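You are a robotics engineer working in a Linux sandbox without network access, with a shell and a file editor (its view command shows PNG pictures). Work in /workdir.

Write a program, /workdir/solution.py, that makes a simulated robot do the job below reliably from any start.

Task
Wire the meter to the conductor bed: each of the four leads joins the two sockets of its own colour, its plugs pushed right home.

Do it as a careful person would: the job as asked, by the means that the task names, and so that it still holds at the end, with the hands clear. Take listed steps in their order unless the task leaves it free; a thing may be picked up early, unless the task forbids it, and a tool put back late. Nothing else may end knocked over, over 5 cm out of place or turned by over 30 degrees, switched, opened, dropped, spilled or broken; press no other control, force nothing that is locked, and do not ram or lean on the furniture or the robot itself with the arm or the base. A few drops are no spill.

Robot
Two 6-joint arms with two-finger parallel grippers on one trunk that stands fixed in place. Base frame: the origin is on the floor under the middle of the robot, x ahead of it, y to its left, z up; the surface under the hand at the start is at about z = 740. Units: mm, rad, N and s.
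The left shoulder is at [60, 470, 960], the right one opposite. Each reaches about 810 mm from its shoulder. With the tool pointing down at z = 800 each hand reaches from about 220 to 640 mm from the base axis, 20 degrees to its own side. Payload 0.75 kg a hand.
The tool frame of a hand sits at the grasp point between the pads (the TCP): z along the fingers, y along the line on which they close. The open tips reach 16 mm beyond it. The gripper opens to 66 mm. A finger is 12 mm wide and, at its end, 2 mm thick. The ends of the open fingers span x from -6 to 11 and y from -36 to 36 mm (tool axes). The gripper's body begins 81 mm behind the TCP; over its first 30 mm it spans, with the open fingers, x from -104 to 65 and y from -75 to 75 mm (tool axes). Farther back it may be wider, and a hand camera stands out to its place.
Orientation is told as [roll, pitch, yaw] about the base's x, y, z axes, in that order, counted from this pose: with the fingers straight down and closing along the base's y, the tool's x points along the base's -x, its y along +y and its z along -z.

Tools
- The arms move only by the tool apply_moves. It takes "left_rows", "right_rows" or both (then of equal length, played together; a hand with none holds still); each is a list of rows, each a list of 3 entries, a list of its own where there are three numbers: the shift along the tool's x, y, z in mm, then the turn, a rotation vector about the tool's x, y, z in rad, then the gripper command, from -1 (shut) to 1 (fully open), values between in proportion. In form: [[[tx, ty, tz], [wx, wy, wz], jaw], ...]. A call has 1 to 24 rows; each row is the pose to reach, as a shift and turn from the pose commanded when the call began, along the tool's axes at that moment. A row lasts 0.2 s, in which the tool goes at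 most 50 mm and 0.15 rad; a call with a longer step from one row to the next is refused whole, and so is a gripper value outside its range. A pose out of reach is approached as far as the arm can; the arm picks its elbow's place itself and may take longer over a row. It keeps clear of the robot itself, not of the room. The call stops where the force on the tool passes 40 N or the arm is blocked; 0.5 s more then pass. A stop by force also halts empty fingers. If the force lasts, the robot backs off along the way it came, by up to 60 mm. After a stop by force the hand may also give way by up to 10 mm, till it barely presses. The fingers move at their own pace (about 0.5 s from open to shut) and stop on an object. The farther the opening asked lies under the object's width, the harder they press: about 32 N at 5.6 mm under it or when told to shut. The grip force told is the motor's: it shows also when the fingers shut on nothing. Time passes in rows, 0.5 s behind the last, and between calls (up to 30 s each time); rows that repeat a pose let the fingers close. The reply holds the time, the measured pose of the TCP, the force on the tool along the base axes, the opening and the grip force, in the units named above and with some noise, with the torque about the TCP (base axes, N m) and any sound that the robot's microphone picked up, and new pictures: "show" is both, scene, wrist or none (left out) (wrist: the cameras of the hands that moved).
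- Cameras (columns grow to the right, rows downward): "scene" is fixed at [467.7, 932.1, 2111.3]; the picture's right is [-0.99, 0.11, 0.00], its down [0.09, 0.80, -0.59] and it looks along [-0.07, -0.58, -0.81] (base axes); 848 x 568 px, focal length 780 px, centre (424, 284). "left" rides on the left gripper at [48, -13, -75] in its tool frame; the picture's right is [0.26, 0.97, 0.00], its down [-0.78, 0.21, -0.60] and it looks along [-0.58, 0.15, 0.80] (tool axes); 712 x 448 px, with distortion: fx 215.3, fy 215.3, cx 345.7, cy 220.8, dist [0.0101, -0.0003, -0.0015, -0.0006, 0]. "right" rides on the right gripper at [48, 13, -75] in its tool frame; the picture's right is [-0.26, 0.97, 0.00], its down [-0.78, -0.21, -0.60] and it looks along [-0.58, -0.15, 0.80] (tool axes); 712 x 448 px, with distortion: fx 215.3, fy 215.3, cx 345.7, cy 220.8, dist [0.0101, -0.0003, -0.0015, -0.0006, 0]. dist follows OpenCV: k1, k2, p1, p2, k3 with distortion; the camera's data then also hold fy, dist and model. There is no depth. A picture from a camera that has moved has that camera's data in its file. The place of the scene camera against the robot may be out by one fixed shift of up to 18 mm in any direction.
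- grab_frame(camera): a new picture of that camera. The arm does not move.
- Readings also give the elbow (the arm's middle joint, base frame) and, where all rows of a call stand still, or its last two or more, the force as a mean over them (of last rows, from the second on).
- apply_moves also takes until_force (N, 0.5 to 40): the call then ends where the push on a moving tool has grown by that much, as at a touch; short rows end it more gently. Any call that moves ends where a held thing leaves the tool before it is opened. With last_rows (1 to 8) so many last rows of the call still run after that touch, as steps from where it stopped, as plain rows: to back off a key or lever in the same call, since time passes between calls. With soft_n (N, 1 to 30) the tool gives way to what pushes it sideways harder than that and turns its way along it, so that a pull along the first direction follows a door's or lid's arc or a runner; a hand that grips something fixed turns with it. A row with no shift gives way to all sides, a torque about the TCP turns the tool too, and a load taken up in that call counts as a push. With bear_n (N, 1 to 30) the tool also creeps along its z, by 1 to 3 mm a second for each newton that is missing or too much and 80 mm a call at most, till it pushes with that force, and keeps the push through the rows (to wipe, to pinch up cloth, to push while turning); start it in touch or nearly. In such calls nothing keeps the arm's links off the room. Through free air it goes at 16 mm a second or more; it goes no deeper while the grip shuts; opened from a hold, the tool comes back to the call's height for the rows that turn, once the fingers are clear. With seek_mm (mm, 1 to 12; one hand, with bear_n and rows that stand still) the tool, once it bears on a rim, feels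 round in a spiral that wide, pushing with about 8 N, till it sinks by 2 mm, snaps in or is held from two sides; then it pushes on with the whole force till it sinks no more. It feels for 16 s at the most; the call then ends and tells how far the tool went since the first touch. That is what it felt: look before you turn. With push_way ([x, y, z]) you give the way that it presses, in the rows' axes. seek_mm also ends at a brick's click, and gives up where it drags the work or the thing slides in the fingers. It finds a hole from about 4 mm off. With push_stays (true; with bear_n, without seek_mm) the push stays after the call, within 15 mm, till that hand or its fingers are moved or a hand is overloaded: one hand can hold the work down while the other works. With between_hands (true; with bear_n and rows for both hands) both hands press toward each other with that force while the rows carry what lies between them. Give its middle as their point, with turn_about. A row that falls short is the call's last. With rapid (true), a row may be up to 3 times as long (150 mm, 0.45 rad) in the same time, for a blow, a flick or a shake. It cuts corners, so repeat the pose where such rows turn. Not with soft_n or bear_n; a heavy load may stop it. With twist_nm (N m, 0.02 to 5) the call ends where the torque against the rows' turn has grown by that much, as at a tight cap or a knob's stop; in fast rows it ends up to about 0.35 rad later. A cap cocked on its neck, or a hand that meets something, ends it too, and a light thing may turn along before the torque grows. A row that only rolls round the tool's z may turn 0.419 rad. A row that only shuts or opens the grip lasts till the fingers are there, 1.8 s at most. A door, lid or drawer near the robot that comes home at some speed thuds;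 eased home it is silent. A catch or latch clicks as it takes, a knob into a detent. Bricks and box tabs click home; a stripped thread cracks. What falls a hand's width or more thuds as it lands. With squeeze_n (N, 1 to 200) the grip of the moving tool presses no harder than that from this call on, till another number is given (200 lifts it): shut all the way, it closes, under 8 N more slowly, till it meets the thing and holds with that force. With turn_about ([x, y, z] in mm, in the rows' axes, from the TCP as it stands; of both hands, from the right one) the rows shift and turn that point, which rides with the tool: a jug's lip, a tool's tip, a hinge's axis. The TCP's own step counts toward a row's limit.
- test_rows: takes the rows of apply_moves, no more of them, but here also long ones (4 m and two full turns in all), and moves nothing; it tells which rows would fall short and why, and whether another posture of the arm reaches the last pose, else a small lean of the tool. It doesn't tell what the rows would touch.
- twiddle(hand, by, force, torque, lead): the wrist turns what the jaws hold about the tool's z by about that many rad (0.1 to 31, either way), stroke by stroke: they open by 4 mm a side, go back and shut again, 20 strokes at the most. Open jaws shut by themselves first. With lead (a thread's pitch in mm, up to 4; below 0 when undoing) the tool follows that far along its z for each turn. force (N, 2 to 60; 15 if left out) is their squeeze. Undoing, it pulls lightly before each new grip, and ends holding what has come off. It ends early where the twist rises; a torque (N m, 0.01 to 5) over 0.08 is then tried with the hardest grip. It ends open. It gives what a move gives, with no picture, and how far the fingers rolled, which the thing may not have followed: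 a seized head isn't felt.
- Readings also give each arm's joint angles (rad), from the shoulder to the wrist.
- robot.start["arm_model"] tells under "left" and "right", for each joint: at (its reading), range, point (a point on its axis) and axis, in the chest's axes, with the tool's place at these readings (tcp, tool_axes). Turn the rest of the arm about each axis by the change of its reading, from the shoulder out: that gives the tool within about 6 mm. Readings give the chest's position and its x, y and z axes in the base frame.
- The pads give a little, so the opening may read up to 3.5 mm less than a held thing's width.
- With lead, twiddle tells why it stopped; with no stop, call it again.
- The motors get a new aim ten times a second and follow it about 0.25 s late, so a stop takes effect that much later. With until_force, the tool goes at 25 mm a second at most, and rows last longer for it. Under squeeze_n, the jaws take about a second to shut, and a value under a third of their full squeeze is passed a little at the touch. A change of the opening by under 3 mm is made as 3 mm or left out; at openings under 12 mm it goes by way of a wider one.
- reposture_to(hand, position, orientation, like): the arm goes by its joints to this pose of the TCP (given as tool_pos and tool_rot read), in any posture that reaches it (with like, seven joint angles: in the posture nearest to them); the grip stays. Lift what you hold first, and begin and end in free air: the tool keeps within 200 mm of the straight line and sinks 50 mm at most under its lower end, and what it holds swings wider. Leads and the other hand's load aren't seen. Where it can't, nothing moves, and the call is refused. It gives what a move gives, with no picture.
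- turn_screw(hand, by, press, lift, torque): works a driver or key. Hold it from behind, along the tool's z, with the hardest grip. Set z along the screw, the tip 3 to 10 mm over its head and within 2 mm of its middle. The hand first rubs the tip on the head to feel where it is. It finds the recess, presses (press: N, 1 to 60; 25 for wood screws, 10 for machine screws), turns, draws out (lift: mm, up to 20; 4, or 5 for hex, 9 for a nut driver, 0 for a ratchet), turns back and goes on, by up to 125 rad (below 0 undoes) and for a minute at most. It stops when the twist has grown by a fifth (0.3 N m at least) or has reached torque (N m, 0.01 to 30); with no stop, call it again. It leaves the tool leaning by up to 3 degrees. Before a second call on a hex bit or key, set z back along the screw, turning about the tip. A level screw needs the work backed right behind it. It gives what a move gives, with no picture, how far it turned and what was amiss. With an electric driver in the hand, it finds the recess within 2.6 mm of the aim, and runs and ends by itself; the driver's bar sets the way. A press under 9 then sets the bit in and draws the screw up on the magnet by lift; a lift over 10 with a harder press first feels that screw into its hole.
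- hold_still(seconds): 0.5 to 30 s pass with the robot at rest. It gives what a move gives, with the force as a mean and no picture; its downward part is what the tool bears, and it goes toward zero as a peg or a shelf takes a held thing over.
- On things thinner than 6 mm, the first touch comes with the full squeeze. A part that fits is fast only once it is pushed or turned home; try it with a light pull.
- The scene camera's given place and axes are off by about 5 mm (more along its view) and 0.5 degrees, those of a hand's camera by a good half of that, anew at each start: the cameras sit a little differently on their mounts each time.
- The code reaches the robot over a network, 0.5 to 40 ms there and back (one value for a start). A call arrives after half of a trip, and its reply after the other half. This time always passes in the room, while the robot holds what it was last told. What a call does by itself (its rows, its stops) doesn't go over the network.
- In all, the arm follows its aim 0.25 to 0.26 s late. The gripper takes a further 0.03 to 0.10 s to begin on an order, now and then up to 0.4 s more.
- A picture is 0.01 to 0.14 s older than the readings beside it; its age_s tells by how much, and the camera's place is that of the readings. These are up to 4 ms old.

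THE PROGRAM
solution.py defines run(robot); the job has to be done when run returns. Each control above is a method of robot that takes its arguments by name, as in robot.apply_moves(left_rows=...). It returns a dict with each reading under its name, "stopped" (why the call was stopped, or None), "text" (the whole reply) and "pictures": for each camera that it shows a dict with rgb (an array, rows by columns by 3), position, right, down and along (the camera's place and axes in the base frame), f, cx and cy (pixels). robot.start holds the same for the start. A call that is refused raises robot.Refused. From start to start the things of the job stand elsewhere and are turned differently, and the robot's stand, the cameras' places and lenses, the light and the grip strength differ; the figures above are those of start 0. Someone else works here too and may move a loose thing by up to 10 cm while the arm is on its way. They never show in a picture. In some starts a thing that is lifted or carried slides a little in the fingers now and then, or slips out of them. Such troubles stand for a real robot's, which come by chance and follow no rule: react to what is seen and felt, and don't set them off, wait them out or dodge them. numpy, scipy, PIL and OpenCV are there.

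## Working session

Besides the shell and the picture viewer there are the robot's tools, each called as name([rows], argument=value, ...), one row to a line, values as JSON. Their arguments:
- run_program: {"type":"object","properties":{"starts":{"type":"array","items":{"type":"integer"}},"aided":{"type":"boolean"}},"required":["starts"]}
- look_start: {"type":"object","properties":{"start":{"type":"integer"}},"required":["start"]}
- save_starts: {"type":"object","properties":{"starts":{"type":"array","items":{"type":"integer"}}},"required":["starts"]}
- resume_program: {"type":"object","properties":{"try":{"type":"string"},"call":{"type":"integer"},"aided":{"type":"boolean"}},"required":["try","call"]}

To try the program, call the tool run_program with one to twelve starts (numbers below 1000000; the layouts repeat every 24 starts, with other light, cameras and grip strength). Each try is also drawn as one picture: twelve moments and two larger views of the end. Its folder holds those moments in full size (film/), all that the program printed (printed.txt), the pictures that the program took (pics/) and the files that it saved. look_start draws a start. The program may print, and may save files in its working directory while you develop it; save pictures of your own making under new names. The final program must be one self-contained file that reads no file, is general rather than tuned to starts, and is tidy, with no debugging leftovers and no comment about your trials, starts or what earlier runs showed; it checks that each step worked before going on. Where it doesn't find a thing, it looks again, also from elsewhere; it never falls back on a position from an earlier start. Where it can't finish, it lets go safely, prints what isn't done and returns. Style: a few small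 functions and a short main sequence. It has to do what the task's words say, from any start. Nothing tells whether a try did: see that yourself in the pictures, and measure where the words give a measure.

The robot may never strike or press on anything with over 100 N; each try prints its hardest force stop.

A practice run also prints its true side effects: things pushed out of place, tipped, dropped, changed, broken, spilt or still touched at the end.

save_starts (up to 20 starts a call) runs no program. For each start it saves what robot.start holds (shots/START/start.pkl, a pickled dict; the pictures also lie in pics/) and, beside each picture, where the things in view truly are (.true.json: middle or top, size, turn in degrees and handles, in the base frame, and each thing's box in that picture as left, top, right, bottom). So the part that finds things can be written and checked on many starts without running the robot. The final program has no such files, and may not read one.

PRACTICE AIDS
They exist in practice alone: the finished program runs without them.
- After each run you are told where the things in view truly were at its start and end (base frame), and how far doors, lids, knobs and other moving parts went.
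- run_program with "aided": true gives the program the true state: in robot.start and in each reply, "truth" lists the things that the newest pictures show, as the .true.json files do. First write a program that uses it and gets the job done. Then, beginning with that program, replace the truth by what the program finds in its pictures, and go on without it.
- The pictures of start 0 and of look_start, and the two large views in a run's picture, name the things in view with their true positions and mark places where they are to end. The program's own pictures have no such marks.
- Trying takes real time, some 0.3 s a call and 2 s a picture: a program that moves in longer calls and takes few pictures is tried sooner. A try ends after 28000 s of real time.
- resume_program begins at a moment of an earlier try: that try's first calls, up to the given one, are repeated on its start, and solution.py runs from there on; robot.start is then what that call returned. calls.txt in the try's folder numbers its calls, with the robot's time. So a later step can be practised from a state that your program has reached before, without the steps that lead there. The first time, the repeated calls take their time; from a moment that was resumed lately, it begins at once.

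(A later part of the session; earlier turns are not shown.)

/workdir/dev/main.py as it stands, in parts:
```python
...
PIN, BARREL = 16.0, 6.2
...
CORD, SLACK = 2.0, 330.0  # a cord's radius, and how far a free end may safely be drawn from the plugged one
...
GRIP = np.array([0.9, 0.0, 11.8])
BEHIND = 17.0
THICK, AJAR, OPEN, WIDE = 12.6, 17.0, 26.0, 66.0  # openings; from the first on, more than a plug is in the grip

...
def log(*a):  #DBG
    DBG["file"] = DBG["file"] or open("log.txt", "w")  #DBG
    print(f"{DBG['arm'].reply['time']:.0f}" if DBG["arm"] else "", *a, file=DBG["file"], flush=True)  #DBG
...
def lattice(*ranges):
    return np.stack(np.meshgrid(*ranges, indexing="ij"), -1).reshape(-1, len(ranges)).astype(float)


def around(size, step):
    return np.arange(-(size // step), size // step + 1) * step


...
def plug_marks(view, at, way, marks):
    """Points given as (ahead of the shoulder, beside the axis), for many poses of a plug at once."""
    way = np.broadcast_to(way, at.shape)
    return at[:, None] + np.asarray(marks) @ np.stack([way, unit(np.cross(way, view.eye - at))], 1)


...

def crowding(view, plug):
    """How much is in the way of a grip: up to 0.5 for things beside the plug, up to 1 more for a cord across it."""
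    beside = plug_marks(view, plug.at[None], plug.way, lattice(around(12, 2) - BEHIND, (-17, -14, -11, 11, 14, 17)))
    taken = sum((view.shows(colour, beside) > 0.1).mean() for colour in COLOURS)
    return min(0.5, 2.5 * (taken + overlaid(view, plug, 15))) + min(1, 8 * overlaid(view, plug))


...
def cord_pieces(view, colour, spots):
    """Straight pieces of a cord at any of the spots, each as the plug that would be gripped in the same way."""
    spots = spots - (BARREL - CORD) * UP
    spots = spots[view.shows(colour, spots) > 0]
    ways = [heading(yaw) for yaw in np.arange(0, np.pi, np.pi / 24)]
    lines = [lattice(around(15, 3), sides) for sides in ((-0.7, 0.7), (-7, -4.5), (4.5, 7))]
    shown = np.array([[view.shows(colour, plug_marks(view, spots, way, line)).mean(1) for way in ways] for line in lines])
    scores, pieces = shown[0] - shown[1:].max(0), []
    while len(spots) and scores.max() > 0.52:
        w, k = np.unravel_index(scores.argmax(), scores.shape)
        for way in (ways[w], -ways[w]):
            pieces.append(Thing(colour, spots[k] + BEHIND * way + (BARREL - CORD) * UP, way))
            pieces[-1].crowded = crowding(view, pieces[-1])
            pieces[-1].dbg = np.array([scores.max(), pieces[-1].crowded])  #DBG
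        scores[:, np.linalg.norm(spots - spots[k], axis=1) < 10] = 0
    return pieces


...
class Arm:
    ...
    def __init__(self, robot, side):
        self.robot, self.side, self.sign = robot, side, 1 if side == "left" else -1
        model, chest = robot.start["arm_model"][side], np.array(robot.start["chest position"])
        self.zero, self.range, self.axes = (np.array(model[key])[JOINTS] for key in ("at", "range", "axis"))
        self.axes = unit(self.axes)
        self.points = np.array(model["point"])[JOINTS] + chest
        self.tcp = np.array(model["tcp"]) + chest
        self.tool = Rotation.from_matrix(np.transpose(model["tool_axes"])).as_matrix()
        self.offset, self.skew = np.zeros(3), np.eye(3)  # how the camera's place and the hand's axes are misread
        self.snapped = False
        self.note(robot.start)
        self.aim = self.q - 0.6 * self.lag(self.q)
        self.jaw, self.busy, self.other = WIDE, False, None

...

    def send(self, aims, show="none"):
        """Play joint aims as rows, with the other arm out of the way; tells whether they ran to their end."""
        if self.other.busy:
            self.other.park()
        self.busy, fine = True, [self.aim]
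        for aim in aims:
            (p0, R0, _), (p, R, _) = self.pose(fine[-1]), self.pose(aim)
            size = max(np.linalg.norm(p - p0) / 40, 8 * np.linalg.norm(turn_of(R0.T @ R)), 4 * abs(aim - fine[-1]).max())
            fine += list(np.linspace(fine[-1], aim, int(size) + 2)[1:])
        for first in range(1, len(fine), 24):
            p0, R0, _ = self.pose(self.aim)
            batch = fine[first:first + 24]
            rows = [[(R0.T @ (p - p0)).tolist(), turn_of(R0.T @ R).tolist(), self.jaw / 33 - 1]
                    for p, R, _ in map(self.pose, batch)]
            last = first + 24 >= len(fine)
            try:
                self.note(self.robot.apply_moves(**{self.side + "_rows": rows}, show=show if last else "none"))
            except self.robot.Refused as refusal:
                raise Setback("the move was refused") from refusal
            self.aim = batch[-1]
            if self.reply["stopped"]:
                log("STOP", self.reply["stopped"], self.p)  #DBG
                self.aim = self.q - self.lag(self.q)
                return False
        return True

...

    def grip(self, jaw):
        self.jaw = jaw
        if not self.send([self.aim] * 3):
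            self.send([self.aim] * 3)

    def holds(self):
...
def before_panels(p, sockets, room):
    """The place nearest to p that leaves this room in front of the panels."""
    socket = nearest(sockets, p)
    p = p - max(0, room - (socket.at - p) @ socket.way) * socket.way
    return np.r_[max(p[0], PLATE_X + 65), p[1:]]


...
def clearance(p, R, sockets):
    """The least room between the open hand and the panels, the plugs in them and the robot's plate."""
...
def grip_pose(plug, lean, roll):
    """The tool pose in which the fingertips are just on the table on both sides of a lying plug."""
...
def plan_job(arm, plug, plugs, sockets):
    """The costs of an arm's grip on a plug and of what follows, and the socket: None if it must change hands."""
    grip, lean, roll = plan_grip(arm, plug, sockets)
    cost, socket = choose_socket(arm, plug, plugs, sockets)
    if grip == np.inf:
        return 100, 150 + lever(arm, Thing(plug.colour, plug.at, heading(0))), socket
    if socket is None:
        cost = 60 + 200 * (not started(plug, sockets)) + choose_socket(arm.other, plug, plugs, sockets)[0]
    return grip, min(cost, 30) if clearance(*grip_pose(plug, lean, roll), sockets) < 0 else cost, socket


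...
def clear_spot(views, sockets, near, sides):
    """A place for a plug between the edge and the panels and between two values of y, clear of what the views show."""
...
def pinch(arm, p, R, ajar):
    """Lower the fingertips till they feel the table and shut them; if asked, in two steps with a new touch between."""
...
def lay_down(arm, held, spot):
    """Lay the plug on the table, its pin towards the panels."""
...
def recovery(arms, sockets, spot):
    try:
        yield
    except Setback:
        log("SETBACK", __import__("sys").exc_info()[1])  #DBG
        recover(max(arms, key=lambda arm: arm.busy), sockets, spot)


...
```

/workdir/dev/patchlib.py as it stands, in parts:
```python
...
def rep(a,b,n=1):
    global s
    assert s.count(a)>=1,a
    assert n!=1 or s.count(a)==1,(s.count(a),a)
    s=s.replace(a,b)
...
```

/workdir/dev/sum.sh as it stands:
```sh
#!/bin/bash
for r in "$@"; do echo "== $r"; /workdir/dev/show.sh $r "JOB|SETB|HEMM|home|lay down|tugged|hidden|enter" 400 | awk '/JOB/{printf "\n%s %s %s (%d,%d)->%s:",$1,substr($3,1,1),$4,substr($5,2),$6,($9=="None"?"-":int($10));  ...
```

```bash
cd /workdir && sed -n 850,1300p dev/main.py
```

```text
        p, R = np.r_[p[:2] - 15 * plug.way[:2], TABLE + height], R if cost < np.inf else hand_axes(0, LEAN)
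        return find_again(arm.look(*roomy(arm, p, R, sockets, 55)), plug, span)

    for _ in range(3):
        found = look(83, 60)
        if found and np.linalg.norm(found.at - plug.at) < 45 and found.way @ plug.way > 0.7:
            return found
        found = found or look(148, 130)
        if not found:
            raise Setback("the plug is not where it was seen")
        plug = Thing(plug.colour, np.r_[found.at[:2], TABLE + BARREL], found.way)
    raise Hemmed(plug)


def come_down(arm, thing, lean, roll, find):
    """Bring the open fingers to just above a lying thing, correcting by sight; gives the thing as last seen."""
    upward = np.array([-np.sin(lean), 0, -np.cos(lean)])
    for _ in range(3):
        p, R = grip_pose(thing, lean, roll)
        found = find_again(arm.look(p + R @ upward * (20 + 13 * abs(roll)), R, 12), thing, 24, find)
        if not found or found.way @ thing.way < 0.5:
            raise Setback("the thing was lost from sight")
        settled, thing = np.linalg.norm(found.at - thing.at) < 8, found
        if settled:
            break
    return thing


def pinch(arm, p, R, ajar):
    """Lower the fingertips till they feel the table and shut them; if asked, in two steps with a new touch between."""
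    depth = 2.5
    for jaw in [ajar, 0] if ajar else [0]:
        for depth in np.arange(depth, 11, 3):
            arm.go(p - depth * UP, R, 5)
            short = arm.p[2] - p[2] + depth
            log("  down", depth, arm.p - p, arm.reply[arm.side + "_force"])  #DBG
            if short > 1.3:
                break
        if short > 4:
            depth -= short - 3
            arm.go(p - depth * UP, R, 5)
        arm.grip(jaw)
    log("  shut", arm.p - p, arm.width)  #DBG


def pick_up(arm, plug, sockets, choosy):
    """Take a plug from the table; gives its pose in tool axes."""
    arm.jaw = OPEN
    plug = hover_over(arm, plug, sockets)
    cost, lean, roll = plan_grip(arm, plug, sockets)
    log("  grip", cost, np.degrees([lean, roll]), "room", round(clearance(*grip_pose(plug, lean, roll), sockets)), plug.crowded)  #DBG
    if cost == np.inf or clearance(*grip_pose(plug, lean, roll), sockets) < 0 or choosy and plug.crowded > 0.7:
        raise Hemmed(plug)
    plug = come_down(arm, plug, lean, roll, lying_plugs)
    p, R = grip_pose(plug, lean, roll)
    pinch(arm, p, R, AJAR * (abs(roll) > 0.25))
    if not 8 < arm.width < THICK:
        raise Hemmed(plug)
    arm.go(*roomy(arm, arm.p + 14 * UP - 10 * plug.way, R, sockets, 55), 8)
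    view = arm.look(*roomy(arm, np.r_[arm.p[:2], TABLE + 80], R, sockets, 95))
    held = held_plug(view, plug.colour)
    log("  held", getattr(view, "held", None), arm.width, held and overlaid(view, Thing(held.colour, arm.p + arm.R @ held.at, arm.R @ held.way)))  #DBG
    if held and overlaid(view, Thing(held.colour, arm.p + arm.R @ held.at, arm.R @ held.way)) > 0.08:
        arm.go(p + 10 * UP - 10 * plug.way, R, 10)
        raise Hemmed(plug)
    return held


def within_slack(p, piece, plug, sockets):
    """The place nearest to p to which a piece of cord can be drawn without a pull on the lead's other plug."""
    for socket in sockets:
        if socket.colour == piece.colour and socket.gap is not None:
            tail = socket.at - 45 * socket.way
            at_plug = plug.score > 0 and np.linalg.norm(piece.at - plug.at + 60 * plug.way) < 55
            slack = max(SLACK * at_plug, np.linalg.norm(piece.at - tail) + 30)
            p = tail + (p - tail) * min(1, slack / np.linalg.norm(p - tail))
    return p


def choose_piece(arm, plug, sockets):
    """Look for the cord behind a plug; gives the piece of it that is best to grip, with the lean for that."""
    behind = plug.at - 68 * plug.way
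    for height in (170, 135, 220):
        p = np.r_[max(behind[0], 270), behind[1], TABLE + height]
        view = arm.overlook(*roomy(arm, p, hand_axes(0), sockets, 80))
        pieces = free_pieces(view, plug.colour, sockets, before_panels(p, sockets, 80), 190)
        costs = [np.linalg.norm(piece.at - BEHIND * piece.way - behind) + 250 * piece.crowded for piece in pieces]
        options = []
        for k in np.argsort(costs)[:40]:
            cost, lean, _ = plan_grip(arm, pieces[k], sockets, 0)
            if cost < np.inf and clearance(*grip_pose(pieces[k], lean, 0), sockets) > 5:
                options.append((costs[k] + cost + 15 * (pieces[k].way @ plug.way < 0), pieces[k], lean))
        log("  piece", len(pieces), [(round(o[0]), o[1].at, o[1].way, o[1].dbg, o[2]) for o in sorted(options, key=lambda o: o[0])[:1]])  #DBG
        if options:
            return min(options, key=lambda option: option[0])[1:]
    raise Setback("no piece of the cord can be gripped")


def tug(arm, plug, sockets, spot):
    """Take a lead by its cord, behind a plug that cannot be gripped, and draw the plug out to a clear spot."""
    piece, lean = choose_piece(arm, plug, sockets)
    p, R = grip_pose(piece, lean, 0)
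    arm.jaw = OPEN
    arm.go(*roomy(arm, p + 70 * UP, R, sockets, 55))
    piece = come_down(arm, piece, lean, 0, cord_pieces)
    p, R = grip_pose(piece, lean, 0)
    pinch(arm, p, R, 0)
    if not 0.8 < arm.width < THICK:
        raise Setback("the fingers missed the cord")
    length = np.linalg.norm(plug.at - p) + 160 * (plug.score == 0)
    away = piece.way * np.sign(piece.way @ (p - plug.at))
    above = np.r_[spot[:2] + min(length, 60) * away[:2], TABLE + np.clip(length, 90, 220)]
    end = np.r_[above[0], above[1] + 0.7 * arm.sign * max(0, length - 80), p[2] + 8]
    log("  tug", plug.at, p, length, above, end)  #DBG
    for place in (p + 20 * away + 65 * UP, above, end):
        arm.go(*roomy(arm, within_slack(place, piece, plug, sockets), R, sockets, 70), 15)
    log("  tugged", arm.width, truth(arm, plug.colour, arm.p))  #DBG
    let_go(arm)


def let_go(arm):
    arm.grip(OPEN)
    arm.go(arm.p + 60 * UP, arm.R, 12)


def lean_of(held):
    return np.arctan2(held.way[2], -held.way[0])


def sits_well(arm, held):
    """Whether the plug alone is in the fingers, straight and with enough of it standing out."""
    if held is None or not arm.holds() or arm.width > THICK:
        return False
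    ahead = (held.at - GRIP) @ held.way
    low = (held.at - GRIP - ahead * held.way)[2]
    return 9.5 < ahead < 26 and low < 3.5 and -0.17 < lean_of(held) - LEAN < 0.25


def lay_down(arm, held, spot):
    """Lay the plug on the table, its pin towards the panels."""
    lean = np.clip(lean_of(held), -0.3, 0.7) if held else LEAN
    R = hand_axes(0, lean, plan_roll(arm, spot, heading(0))[1] / 2)
    corners = both_sides(FINGER[:3] + [0, BARREL, 0])
    if held:
        corners = np.r_[corners, [held.at + back * held.way - R.T @ UP * BARREL for back in (0, -30)]]
    p = np.r_[spot[:2], TABLE + 1 - (corners @ R.T)[:, 2].min()]
    arm.go(p + 55 * UP, R)
    with suppress(Setback):
        arm.go(p, R, 10)
    let_go(arm)


def aligned(arm, held, socket):
    """The tool's axes that put the held plug in line with a socket; a little nose up, as the push tips it down."""
    return hand_axes(angles(socket.way)[0], lean_of(held) + 0.035, plan_roll(arm, socket.at, socket.way)[1])


def pin_at(held, socket, R, gap, side=0.0, high=0.0):
    """The tool's place with the pin's tip this far in front of a socket."""
    tip = socket.at - gap * socket.way + side * np.cross(UP, socket.way) + high * UP
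    return tip - R @ (held.at + PIN * held.way)


def tip_of(arm, held, socket):
    """Where the pin's tip is against the socket's mouth: how deep, how far aside and how high."""
    offset = arm.p + arm.R @ (held.at + PIN * held.way) - socket.at
    return np.array([socket.way, np.cross(UP, socket.way), UP]) @ offset


def sight(arm, held, socket, gap, sides, doubt):
    """Measure a socket from in front of it, between the fingers; gives the view that showed it."""
    R = aligned(arm, held, socket)
    for side in sides:
        view = arm.look(pin_at(held, socket, R, gap, -arm.sign * side), R, 10)
        spots = socket.at + lattice([0], around(0.7 * gap, 1.5), around(0.7 * gap, 1.5))
        ring = next(find_rings(view, socket.colour, spots, socket.way, doubt), None)
        log("  sight", gap, side, "ring", ring and ring.at, ring and ring.way - socket.way, getattr(view, "ring", None), "tip-ring", ring and view.p + view.R @ (held.at + PIN * held.way) - ring.at, turn_of(arm.skew), truth(arm, held.colour, socket.at))  #DBG
        if ring:
            socket.at = arm.trim(ring, socket.way)
            return view
    raise Setback("the socket does not show between the fingers")


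def likeliest(misses):
    """Where to try the pin next. Meeting the panel late or early tells of an error along the line of sight."""
    places = lattice(around(6, 0.5), around(8, 0.5))
    depth = np.mean([1.2] + [miss[0] for miss in misses])
    chance = np.exp(-(((places - [0, 0.2 - 0.55 * depth]) / [2.5, 3]) ** 2).sum(1))
    for miss in misses:
        chance *= 1 - 0.9 * np.exp(-(np.linalg.norm(places - miss[1:], axis=1) / 1.8) ** 4)
    return places[chance.argmax()]


def enter(arm, held, socket):
    """Line the pin up and try it under a light push, till it slides in."""
    misses = []
    for _ in range(8):
        view = sight(arm, held, socket, 45, (0, 14, 24, -14), 0.1)
        held = held_plug(view, held.colour)
        log("  held", getattr(view, "held", None), arm.width)  #DBG
        if not sits_well(arm, held):
            raise Setback("the plug has shifted in the fingers")
        with suppress(Setback):
            sight(arm, held, socket, 20, (0, 5, 9), 0.005)
        R, place = aligned(arm, held, socket), likeliest(misses)
        for gap, step in ((6, 5), (-1, 3)):
            arm.go(pin_at(held, socket, R, gap, *place), R, step)
        tips = []
        e0 = tip_of(arm, held, socket)  #DBG
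        for force in (6, 14, 18):
            arm.press(socket.way, force)
            tips.append(tip_of(arm, held, socket))
        if 1.5 < tips[-1][0] - tips[0][0] < 4:
            arm.press(socket.way, 18, 4)
            tips.append(tip_of(arm, held, socket))
        log("  enter", place, e0, *tips, arm.reply[arm.side + "_force"], truth(arm, held.colour, socket.at))  #DBG
        if tips[-1][0] > min(9, tips[0][0] + 4):
            return
        misses.append(tips[0])
        arm.relax()
        arm.go(arm.p - 20 * socket.way, R, 6)
    raise Setback("the pin does not find the socket")


def press_home(arm, socket):
    """Push till the plug snaps in, let go and look at it."""
    for force in [22] if socket.home else (22, 25, 28):
        if arm.snapped or not arm.press(socket.way, force, 6):
            break
        log("  press", force, 0, arm.p, arm.reply[arm.side + "_force"], arm.reply.get("heard"), truth(arm, socket.colour, socket.at))  #DBG
    if arm.snapped:
        arm.press(socket.way, 16)
    arm.relax()
    socket.home |= arm.snapped
    arm.grip(OPEN)
    log("  home", arm.snapped, truth(arm, socket.colour, socket.at))  #DBG
    arm.go(arm.p - 40 * arm.R[:, 2], arm.R, 8)
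    if inspect(arm, socket) and socket.gap is not None:
        socket.home = socket.gap < (5 if socket.home else 2)


def press_again(arm, socket):
    """Take a fresh grip on a plug in its socket and press it; one that binds goes home without the old strain."""
    held = Thing(socket.colour, GRIP + BEHIND * pin_way(LEAN), pin_way(LEAN))
    R = aligned(arm, held, socket)
    p = pin_at(held, socket, R, max(socket.gap, 2) - PIN, high=-1)
    arm.jaw, arm.snapped = OPEN, False
    arm.go(p - 30 * R[:, 2], R)
    arm.go(p, R, 6)
    arm.grip(0)
    if not arm.holds():
        socket.home = False
        raise Setback("the fingers missed the plug")
    press_home(arm, socket)


def secure(arm, socket):
    for _ in range(3):
        if socket.gap is not None and not socket.home:
            press_again(arm, socket)


def plug_in(arm, held, socket):
    R = aligned(arm, held, socket)
    arm.go(pin_at(held, socket, R, 60, high=25), R)
    arm.snapped = False
    enter(arm, held, socket)
    socket.gap = 5.0
    press_home(arm, socket)
    secure(arm, socket)


def check(arm, socket):
    """Look at a socket again and press its plug once more, since a dragged cord may have drawn it out a little."""
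    inspect(arm, socket)
    if socket.gap is not None:
        socket.home &= socket.gap < 5
        press_again(arm, socket)
        secure(arm, socket)


def recover(arm, sockets, spot):
    """After a setback: back away, lay down whatever is held and lift the open hand."""
    for _ in range(3):
        with suppress(Setback):
            arm.relax()
            if not arm.holds():
                arm.grip(OPEN)
            if arm.p[2] > TABLE + 35:
                arm.go(*roomy(arm, arm.p, arm.R, sockets, 75), 8)
            arm.go(np.r_[arm.p[:2] - 40 * arm.R[:2, 2], max(arm.p[2], TABLE + 80)], arm.R, 12)
            if arm.holds():
                lay_down(arm, None, spot)
            return
    arm.grip(OPEN)


@contextmanager
def recovery(arms, sockets, spot):
    try:
        yield
    except Setback:
        log("SETBACK", __import__("sys").exc_info()[1])  #DBG
        recover(max(arms, key=lambda arm: arm.busy), sockets, spot)


# ---------------------------------------------------------------- the job

def move_plug(arm, plug, socket, sockets, spot, tries):
    """Put a plug into its socket, or else bring it where it is better to get at."""
    try:
        if plug.score == 0 or tries == 2:
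            raise Hemmed(plug)
        held = pick_up(arm, plug, sockets, choosy=tries == 0)
    except Hemmed as hemmed:
        log("HEMMED")  #DBG
        if arm.p[2] < TABLE + 50:
            let_go(arm)
        plug = hemmed.args[0]
        tug(arm if arm.sign * (plug.at - 68 * plug.way)[1] > -25 else arm.other, plug, sockets, spot)
        return
    if socket and sits_well(arm, held):
        plug_in(arm, held, socket)
    else:
        log("  lay down", spot)  #DBG
        lay_down(arm, held, spot)


def search(arms, sockets, attempts):
    """Look the whole table over; gives the views, and the plugs that show or else where they are likely to be."""
    views = {arm: survey(arm, sockets, wide=True) for arm in arms}
    plugs = {arm: loose_plugs(views[arm], sockets) for arm in arms}
    if not choose_job(arms, sum(plugs.values(), []), sockets, attempts):
        hidden = [hidden_plug(sum(views.values(), []), colour, sockets) for colour in unfinished(sockets)]
        plugs[arms[0]] += [plug for plug in hidden if plug]
    return views, plugs


def fill_sockets(arms, sockets):
    """Bring plug after plug to its socket, looking the table over again after each."""
    views = {arm: survey(arm, sockets) for arm in arms}
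    plugs, attempts = {arm: loose_plugs(views[arm], sockets) for arm in arms}, []
    for _ in range(24):
        if DBG["arm"].reply["time"] > LIMIT: return  #DBG
        job = choose_job(arms, sum(plugs.values(), []), sockets, attempts)
        if job is None and unfinished(sockets):
            views, plugs = search(arms, sockets, attempts)
            job = choose_job(arms, sum(plugs.values(), []), sockets, attempts)
        if job is None:
            return
        arm, plug, socket = job
        log("JOB", arm.side, plug.colour, plug.at, "->", socket and socket.at)  #DBG
        side = arm.sign * np.clip(arm.sign * plug.at[1], 70, 250)
        spot = clear_spot(sum(views.values(), []), sockets, plug.at, (side - 80, side + 80) if socket else (-30, 30))
        with recovery(arms, sockets, spot):
            move_plug(arm, plug, socket, sockets, spot, len(tried(plug, attempts)))
        if socket is None or socket.gap is None:
            attempts.append((arm, plug))
        arm = arm if arm.busy else arm.other
        views[arm] = survey(arm, sockets)
        arm.send([arm.aim], "scene"); log("STATE", [(t["name"][:3], *np.int32(t["centre"]).tolist()) for t in arm.reply.get("truth", []) if "plug" in t["name"]])  #DBG
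        plugs[arm] = loose_plugs(views[arm], sockets)
        plugs[arm.other] = [other for other in plugs[arm.other] if other.colour != plug.colour]


def check_sockets(arms, sockets):
    log("JOB", "check", "all", [0, 0], "->", None)  #DBG
    for socket in sorted(sockets, key=lambda socket: socket.at[1]):
        with recovery(arms, sockets, np.array([350, 0, TABLE])):
            check(handiest(arms, socket), socket)


def report(sockets):
    for colour in COLOURS:
        count = sum(socket.home for socket in sockets if socket.colour == colour)
        if count < 2:
            print(f"Not done: the {colour} lead has only {count} of its 2 plugs pushed home.")


def run(robot):
    arms = left, right = Arm(robot, "left"), Arm(robot, "right")
    left.other, right.other = right, left
    for arm in arms:
        arm.find_fingers()
        log(arm.side, arm.offset)  #DBG
    with suppress(Setback):
        right.park()
    sockets = find_sockets(arms)
    for _ in range(4):
        if DBG["arm"].reply["time"] > LIMIT: break  #DBG
        if not all(socket.home for socket in sockets):
            fill_sockets(arms, sockets)
            check_sockets(arms, sockets)
    for arm in arms:
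        with suppress(Setback):
            arm.park()
    report(sockets)
```

```bash
cd /workdir && cat dev/sum2.sh dev/seg.sh dev/patchlib.py dev/build.py; ls tries 2>/dev/null | tail -15; ls
```

```text
#!/bin/bash
for r in /workdir/runs/$1_*; do /workdir/dev/sum.sh $(basename $r) | tr '\n' ' ' | sed 's/->[-0-9]*:/:/g; s/SETBACK the/!/g; s/black/k/g; s/yellow/y/g; s/blue/b/g; s/ red/ r/g; s/ H/ /g; s/ c all (0,0)/ CHECK/g'; echo; done
#!/bin/bash
# seg.sh run t0 t1 [width]
awk -v a=$2 -v b=$3 '$1>=a && $1<=b' /workdir/runs/$1/log.txt | grep -vE "^[0-9]+ (survey|  jobs)" | sed -E 's/array\(//g; s/np.float64//g; s/\]\)/]/g; s/ +/ /g; s/\[ /[/g; s/stopped in row//; s/\(the readings are.*one//; s/; the commanded pose is now the measured one//; s/([0-9]\.[0-9][0-9])[0-9]+/\1/g' | cut -c1-${4:-220}
import re
s=open('dev/main.py').read()
def rep(a,b,n=1):
    global s
    assert s.count(a)>=1,a
    assert n!=1 or s.count(a)==1,(s.count(a),a)
    s=s.replace(a,b)
def func(name,new):
    global s
    m=re.search(r'^def '+name+r'\(.*?(?=^\n\n(def |class |# ---|@data)|\Z)',s,re.S|re.M)
    assert m,name
    s=s[:m.start()]+new.strip('\n')+'\n'+s[m.end():]
import sys
s=open('/workdir/dev/main.py').read()
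if 'final' in sys.argv: s=''.join(l for l in s.splitlines(True) if not l.rstrip().endswith('#DBG'))
open('/workdir/solution.py','w').write(s)
__pycache__
dev
pics
runs
shots
solution.py
start0
view
```

```bash
cd /workdir && ls runs | tail -14; dev/seg.sh 025_12 470 580 260 2>&1 | head -50
```

```text
024_start6
024_start9
025_start10
025_start12
025_start14
025_start15
025_start17
025_start18
025_start20
025_start21
025_start22
025_start23
025_start3
025_start5
awk: fatal: cannot open file `/workdir/runs/025_12/log.txt' for reading: No such file or directory
```

```bash
cd /workdir && dev/seg.sh 025_start12 470 580 300 2>&1 | head -50
```

```text
470 again 24 [([515.01, -74.19, 747.91], -40, [1. , 0.99, 0.5 , 1.35])] ([506.0, -66.0, 746.0], 90, -131.0)
472 STOP  8 (right hand): the force on the tool passed its limit at 40 N  [487.1 -60.2 786.6]
472 SETBACK the move was stopped
484 STATE [('blu', 517, -230, 782), ('blu', 506, -66, 746), ('red', 517, 330, 782), ('red', 517, 75, 782), ('bla', 515, -75, 782), ('bla', 517, -330, 782), ('yel', 517, 25, 782), ('yel', 300, -131, 746)]
484 JOB left yellow [311.02 -143.67 746.2 ] -> [525.59 231.64 782.69]
493 again 60 [([314.9 , -132.05, 741.45], -49, [1. , 0.9 , 0. , 1.36])] ([300.0, -131.0, 746.0], 90, -141.0)
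493 grip 0.0 [22. 0.] room 24 0.0
495 again 24 [([310.87, -132.92, 740.84], -49, [1. , 0.92, 0. , 1.35])] ([300.0, -131.0, 746.0], 90, -141.0)
497 down 2.5 [3.25 0.03 1.71] [0.9, -1.9, 10.0]
500 shut [4.45 0.13 1.01] 11.8
502 held [12.97 0.15 -0.97 -0.03 -0. 0.93 0.87] 11.8 0.0
504 STOP  5 (left hand): the force on the tool passed its limit at 40 N  [353.3 -47.3 871.2]
504 SETBACK the move was stopped
507 STOP  3 (left hand): the force on the tool passed its limit at 40 N  [358.4 -42.5 868.1]
510 STOP  3 (left hand): the force on the tool passed its limit at 40 N  [360.9 -39.1 865.4]
513 STOP  3 (left hand): the force on the tool passed its limit at 40 N  [360.5 -38.1 864.8]
521 STATE [('blu', 515, -230, 782), ('blu', 507, -70, 746), ('red', 517, 330, 782), ('red', 517, 75, 782), ('bla', 515, -75, 782), ('bla', 517, -330, 782), ('yel', 517, 25, 782), ('yel', 358, -61, 746)]
521 JOB left yellow [383.16 -52.28 746.2 ] -> [525.59 231.64 782.69]
525 again 60 [([375.43, -59.33, 742.68], -19, [1. , 0.94, 0. , 1.34])] ([358.0, -61.0, 746.0], 89, -24.0)
525 grip 0.0 [22. 0.] room 79 0.0
527 again 24 [([370.99, -59.79, 742.9 ], -19, [1. , 0.95, 0. , 1.33])] ([358.0, -61.0, 746.0], 89, -24.0)
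529 down 2.5 [0.86 0.41 1.52] [-0.5, 1.8, 8.4]
531 STOP  1 (left hand): the force on the tool passed its limit at 40 N  [353.3 -53.8 755.6]
532 shut [1.16 0.11 1.52] 11.3
535 held [14.29 -0. -0.11 -0.01 -0. 1. 0.86] 11.3 0.0
540 sight 45 0 ring [525.56 233.2 786.31] [-0. -0. 0.03] [1. 0.88 -0.17] tip-ring [-45.93 -3.59 -3.49] [0. 0.06 -0.03] ([455.0, 228.0, 782.0], 91, 148.0)
540 held [14.54 -0.17 -0.12 -0.02 -0. 1. 0.87] 11.3
542 sight 20 0 ring [525.69 232.76 782.77] [0. 0. -0.] [1. 0.68 -0.06] tip-ring [-21.11 0.22 0.27] [-0. 0.04 -0.03] ([480.0, 231.0, 783.0], 92, 157.0)
553 enter [0. -0.5] [0.41 -0.72 -0.35] [1.58 -0.38 -0.12] [1.98 -0.55 -0.42] [4.21 -0.89 -0.18] [9.51 -1.25 0.07] [-14.2, -0.3, -1.9] ([510.0, 231.0, 782.0], 91, 119.0)
557 press 22 0 [502.1 232.3 792.6] [-29.0, 6.1, 0.1] None ([512.0, 231.0, 782.0], 91, 116.0)
561 press 25 0 [503.1 232.1 792.5] [-24.9, 1.5, 2.5] None ([513.0, 230.0, 782.0], 91, 111.0)
565 press 28 0 [507.2 232.1 793. ] [-26.1, 2.8, -3.0] snap ([517.0, 230.0, 782.0], 90, 94.0)
568 home True ([517.0, 230.0, 782.0], 90, 94.0)
571 inspect left yellow [525.69 232.74 782.77] seated [525.49 233.43 782.87 0.01 0. 1.7 0.96 0.97] ring None ([517.0, 230.0, 782.0], 90, 94.0)
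578 STATE [('blu', 515, -230, 782), ('blu', 507, -70, 746), ('red', 517, 330, 782), ('red', 517, 75, 782), ('bla', 515, -75, 782), ('bla', 517, -330, 782), ('yel', 517, 25, 782), ('yel', 517, 230, 782)]
578 JOB right blue [523.89 -62.07 746.2 ] -> [526.05 -20.92 781.22]
```

```bash
cd /workdir && cat > dev/p26.py <<'EOF'
exec(open('dev/patchlib.py').read())
rep('''BEHIND = 17.0
''','''BEHIND, TIGHT = 17.0, 4.0  # how far behind its shoulder a plug is gripped, and the least room that the hand needs
''')
rep('''clearance(*grip_pose(plug, lean, roll), sockets) < 0 else cost, socket''','''clearance(*grip_pose(plug, lean, roll), sockets) < TIGHT else cost, socket''')
rep('''clearance(*grip_pose(plug, lean, roll), sockets) < 0 or choosy''','''clearance(*grip_pose(plug, lean, roll), sockets) < TIGHT or choosy''')
rep('''clearance(*grip_pose(pieces[k], lean, 0), sockets) > 5:''','''clearance(*grip_pose(pieces[k], lean, 0), sockets) > TIGHT:''')
rep('''def crowding(view, plug):''','''def crowding(view, plug, radius=BARREL):''')
rep('''    beside = plug_marks(view, plug.at[None], plug.way, lattice(around(12, 2) - BEHIND, (-17, -14, -11, 11, 14, 17)))
''','''    sides = np.arange(radius + 5, 18, 3)
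    beside = plug_marks(view, plug.at[None], plug.way, lattice(around(12, 2) - BEHIND, np.r_[-sides, sides]))
''')
rep('''pieces[-1].crowded = crowding(view, pieces[-1])''','''pieces[-1].crowded = crowding(view, pieces[-1], CORD)''')
rep('''    def send(self, aims, show="none"):''','''    def send(self, aims, show="none", **options):''')
rep('''show=show if last else "none"))''','''show=show if last else "none", **options))''')
rep('''    def grip(self, jaw):
        self.jaw = jaw
        if not self.send([self.aim] * 3):
            self.send([self.aim] * 3)
''','''    def grip(self, jaw, gentle=False):
        """Move the fingers. A gentle grip lets a cord slip through that is caught somewhere."""
        options = {} if gentle == self.gentle else {"squeeze_n": 10 if gentle else 200}
        self.jaw, self.gentle = jaw, gentle
        if not self.send([self.aim] * 3, **options):
            self.send([self.aim] * 3)
''')
rep('''        self.jaw, self.busy, self.other = WIDE, False, None''','''        self.jaw, self.gentle, self.busy, self.other = WIDE, False, False, None''')
rep('''def pinch(arm, p, R, ajar):''','''def pinch(arm, p, R, ajar=False, gentle=False):''')
rep('''for jaw in [ajar, 0] if ajar else [0]:''','''for jaw in [AJAR, 0] if ajar else [0]:''')
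rep('''        arm.grip(jaw)
    log("  shut", arm.p - p, arm.width)''','''        arm.grip(jaw, gentle)
    log("  shut", arm.p - p, arm.width, arm.reply[arm.side + "_grasp_force"])''')
rep('''pinch(arm, p, R, AJAR * (abs(roll) > 0.25))''','''pinch(arm, p, R, ajar=abs(roll) > 0.25)''')
rep('''pinch(arm, p, R, 0)''','''pinch(arm, p, R, gentle=True)''')
rep('''                lay_down(arm, None, spot)
            return
''','''                lay_down(arm, None, spot)
            return
        spot = before_panels(arm.p, sockets, 114)
''')
rep('''        side = arm.sign * np.clip(arm.sign * plug.at[1], 70, 250)
        spot = clear_spot(sum(views.values(), []), sockets, plug.at, (side - 80, side + 80) if socket else (-30, 30))
        with recovery(arms, sockets, spot):
''','''        seen, side = sum(views.values(), []), arm.sign * np.clip(arm.sign * plug.at[1], 70, 250)
        spot = clear_spot(seen, sockets, plug.at, (side - 80, side + 80) if socket else (-30, 30))
        with recovery(arms, sockets, clear_spot(seen, sockets, plug.at, (plug.at[1] - 50, plug.at[1] + 50))):
''')
open('dev/main.py','w').write(s)
EOF
python3 dev/p26.py && python3 dev/build.py && python3 -c "import ast;ast.parse(open('solution.py').read())" && grep -n "tug " runs/025_start5/log.txt | cut -c1-150; grep -n "HEMMED" runs/025_start5/log.txt
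```

```text
140:453   tug [476.37 -13.58 751.  ] [362.88 -19.69 757.64] 113.8492600594974 [302.04  44.47 853.85] [302.04  20.78 765.64]
154:485   tug [469.25  42.43 739.65] [413.34   9.04 757.64] 67.55940191940537 [254.57   7.04 830.  ] [254.57   7.04 765.64]
190:592   tug [490.05 140.78 745.93] [396.21 230.03 757.64] 130.02861827292483 [267.04  55.43 870.03] [267.04  90.45 765.64]
205:628   tug [505.16 137.79 748.07] [425.42 158.62 757.64] 82.96498679836625 [232.04  15.53 830.  ] [232.04  17.6  765.64]
226:685   tug [383.36  52.1  746.26] [311.71  97.06 757.64] 85.34525281476792 [347.57 -17.57 830.  ] [347.57 -13.83 765.64]
255:767   tug [488.99 160.02 746.2 ] [393.67 182.37 757.64] 98.57300632975715 [232.04 -14.47 838.57] [232.04  -1.47 765.64]
134:434 HEMMED
149:473 HEMMED
184:577 HEMMED
198:614 HEMMED
219:662 HEMMED
249:747 HEMMED
```

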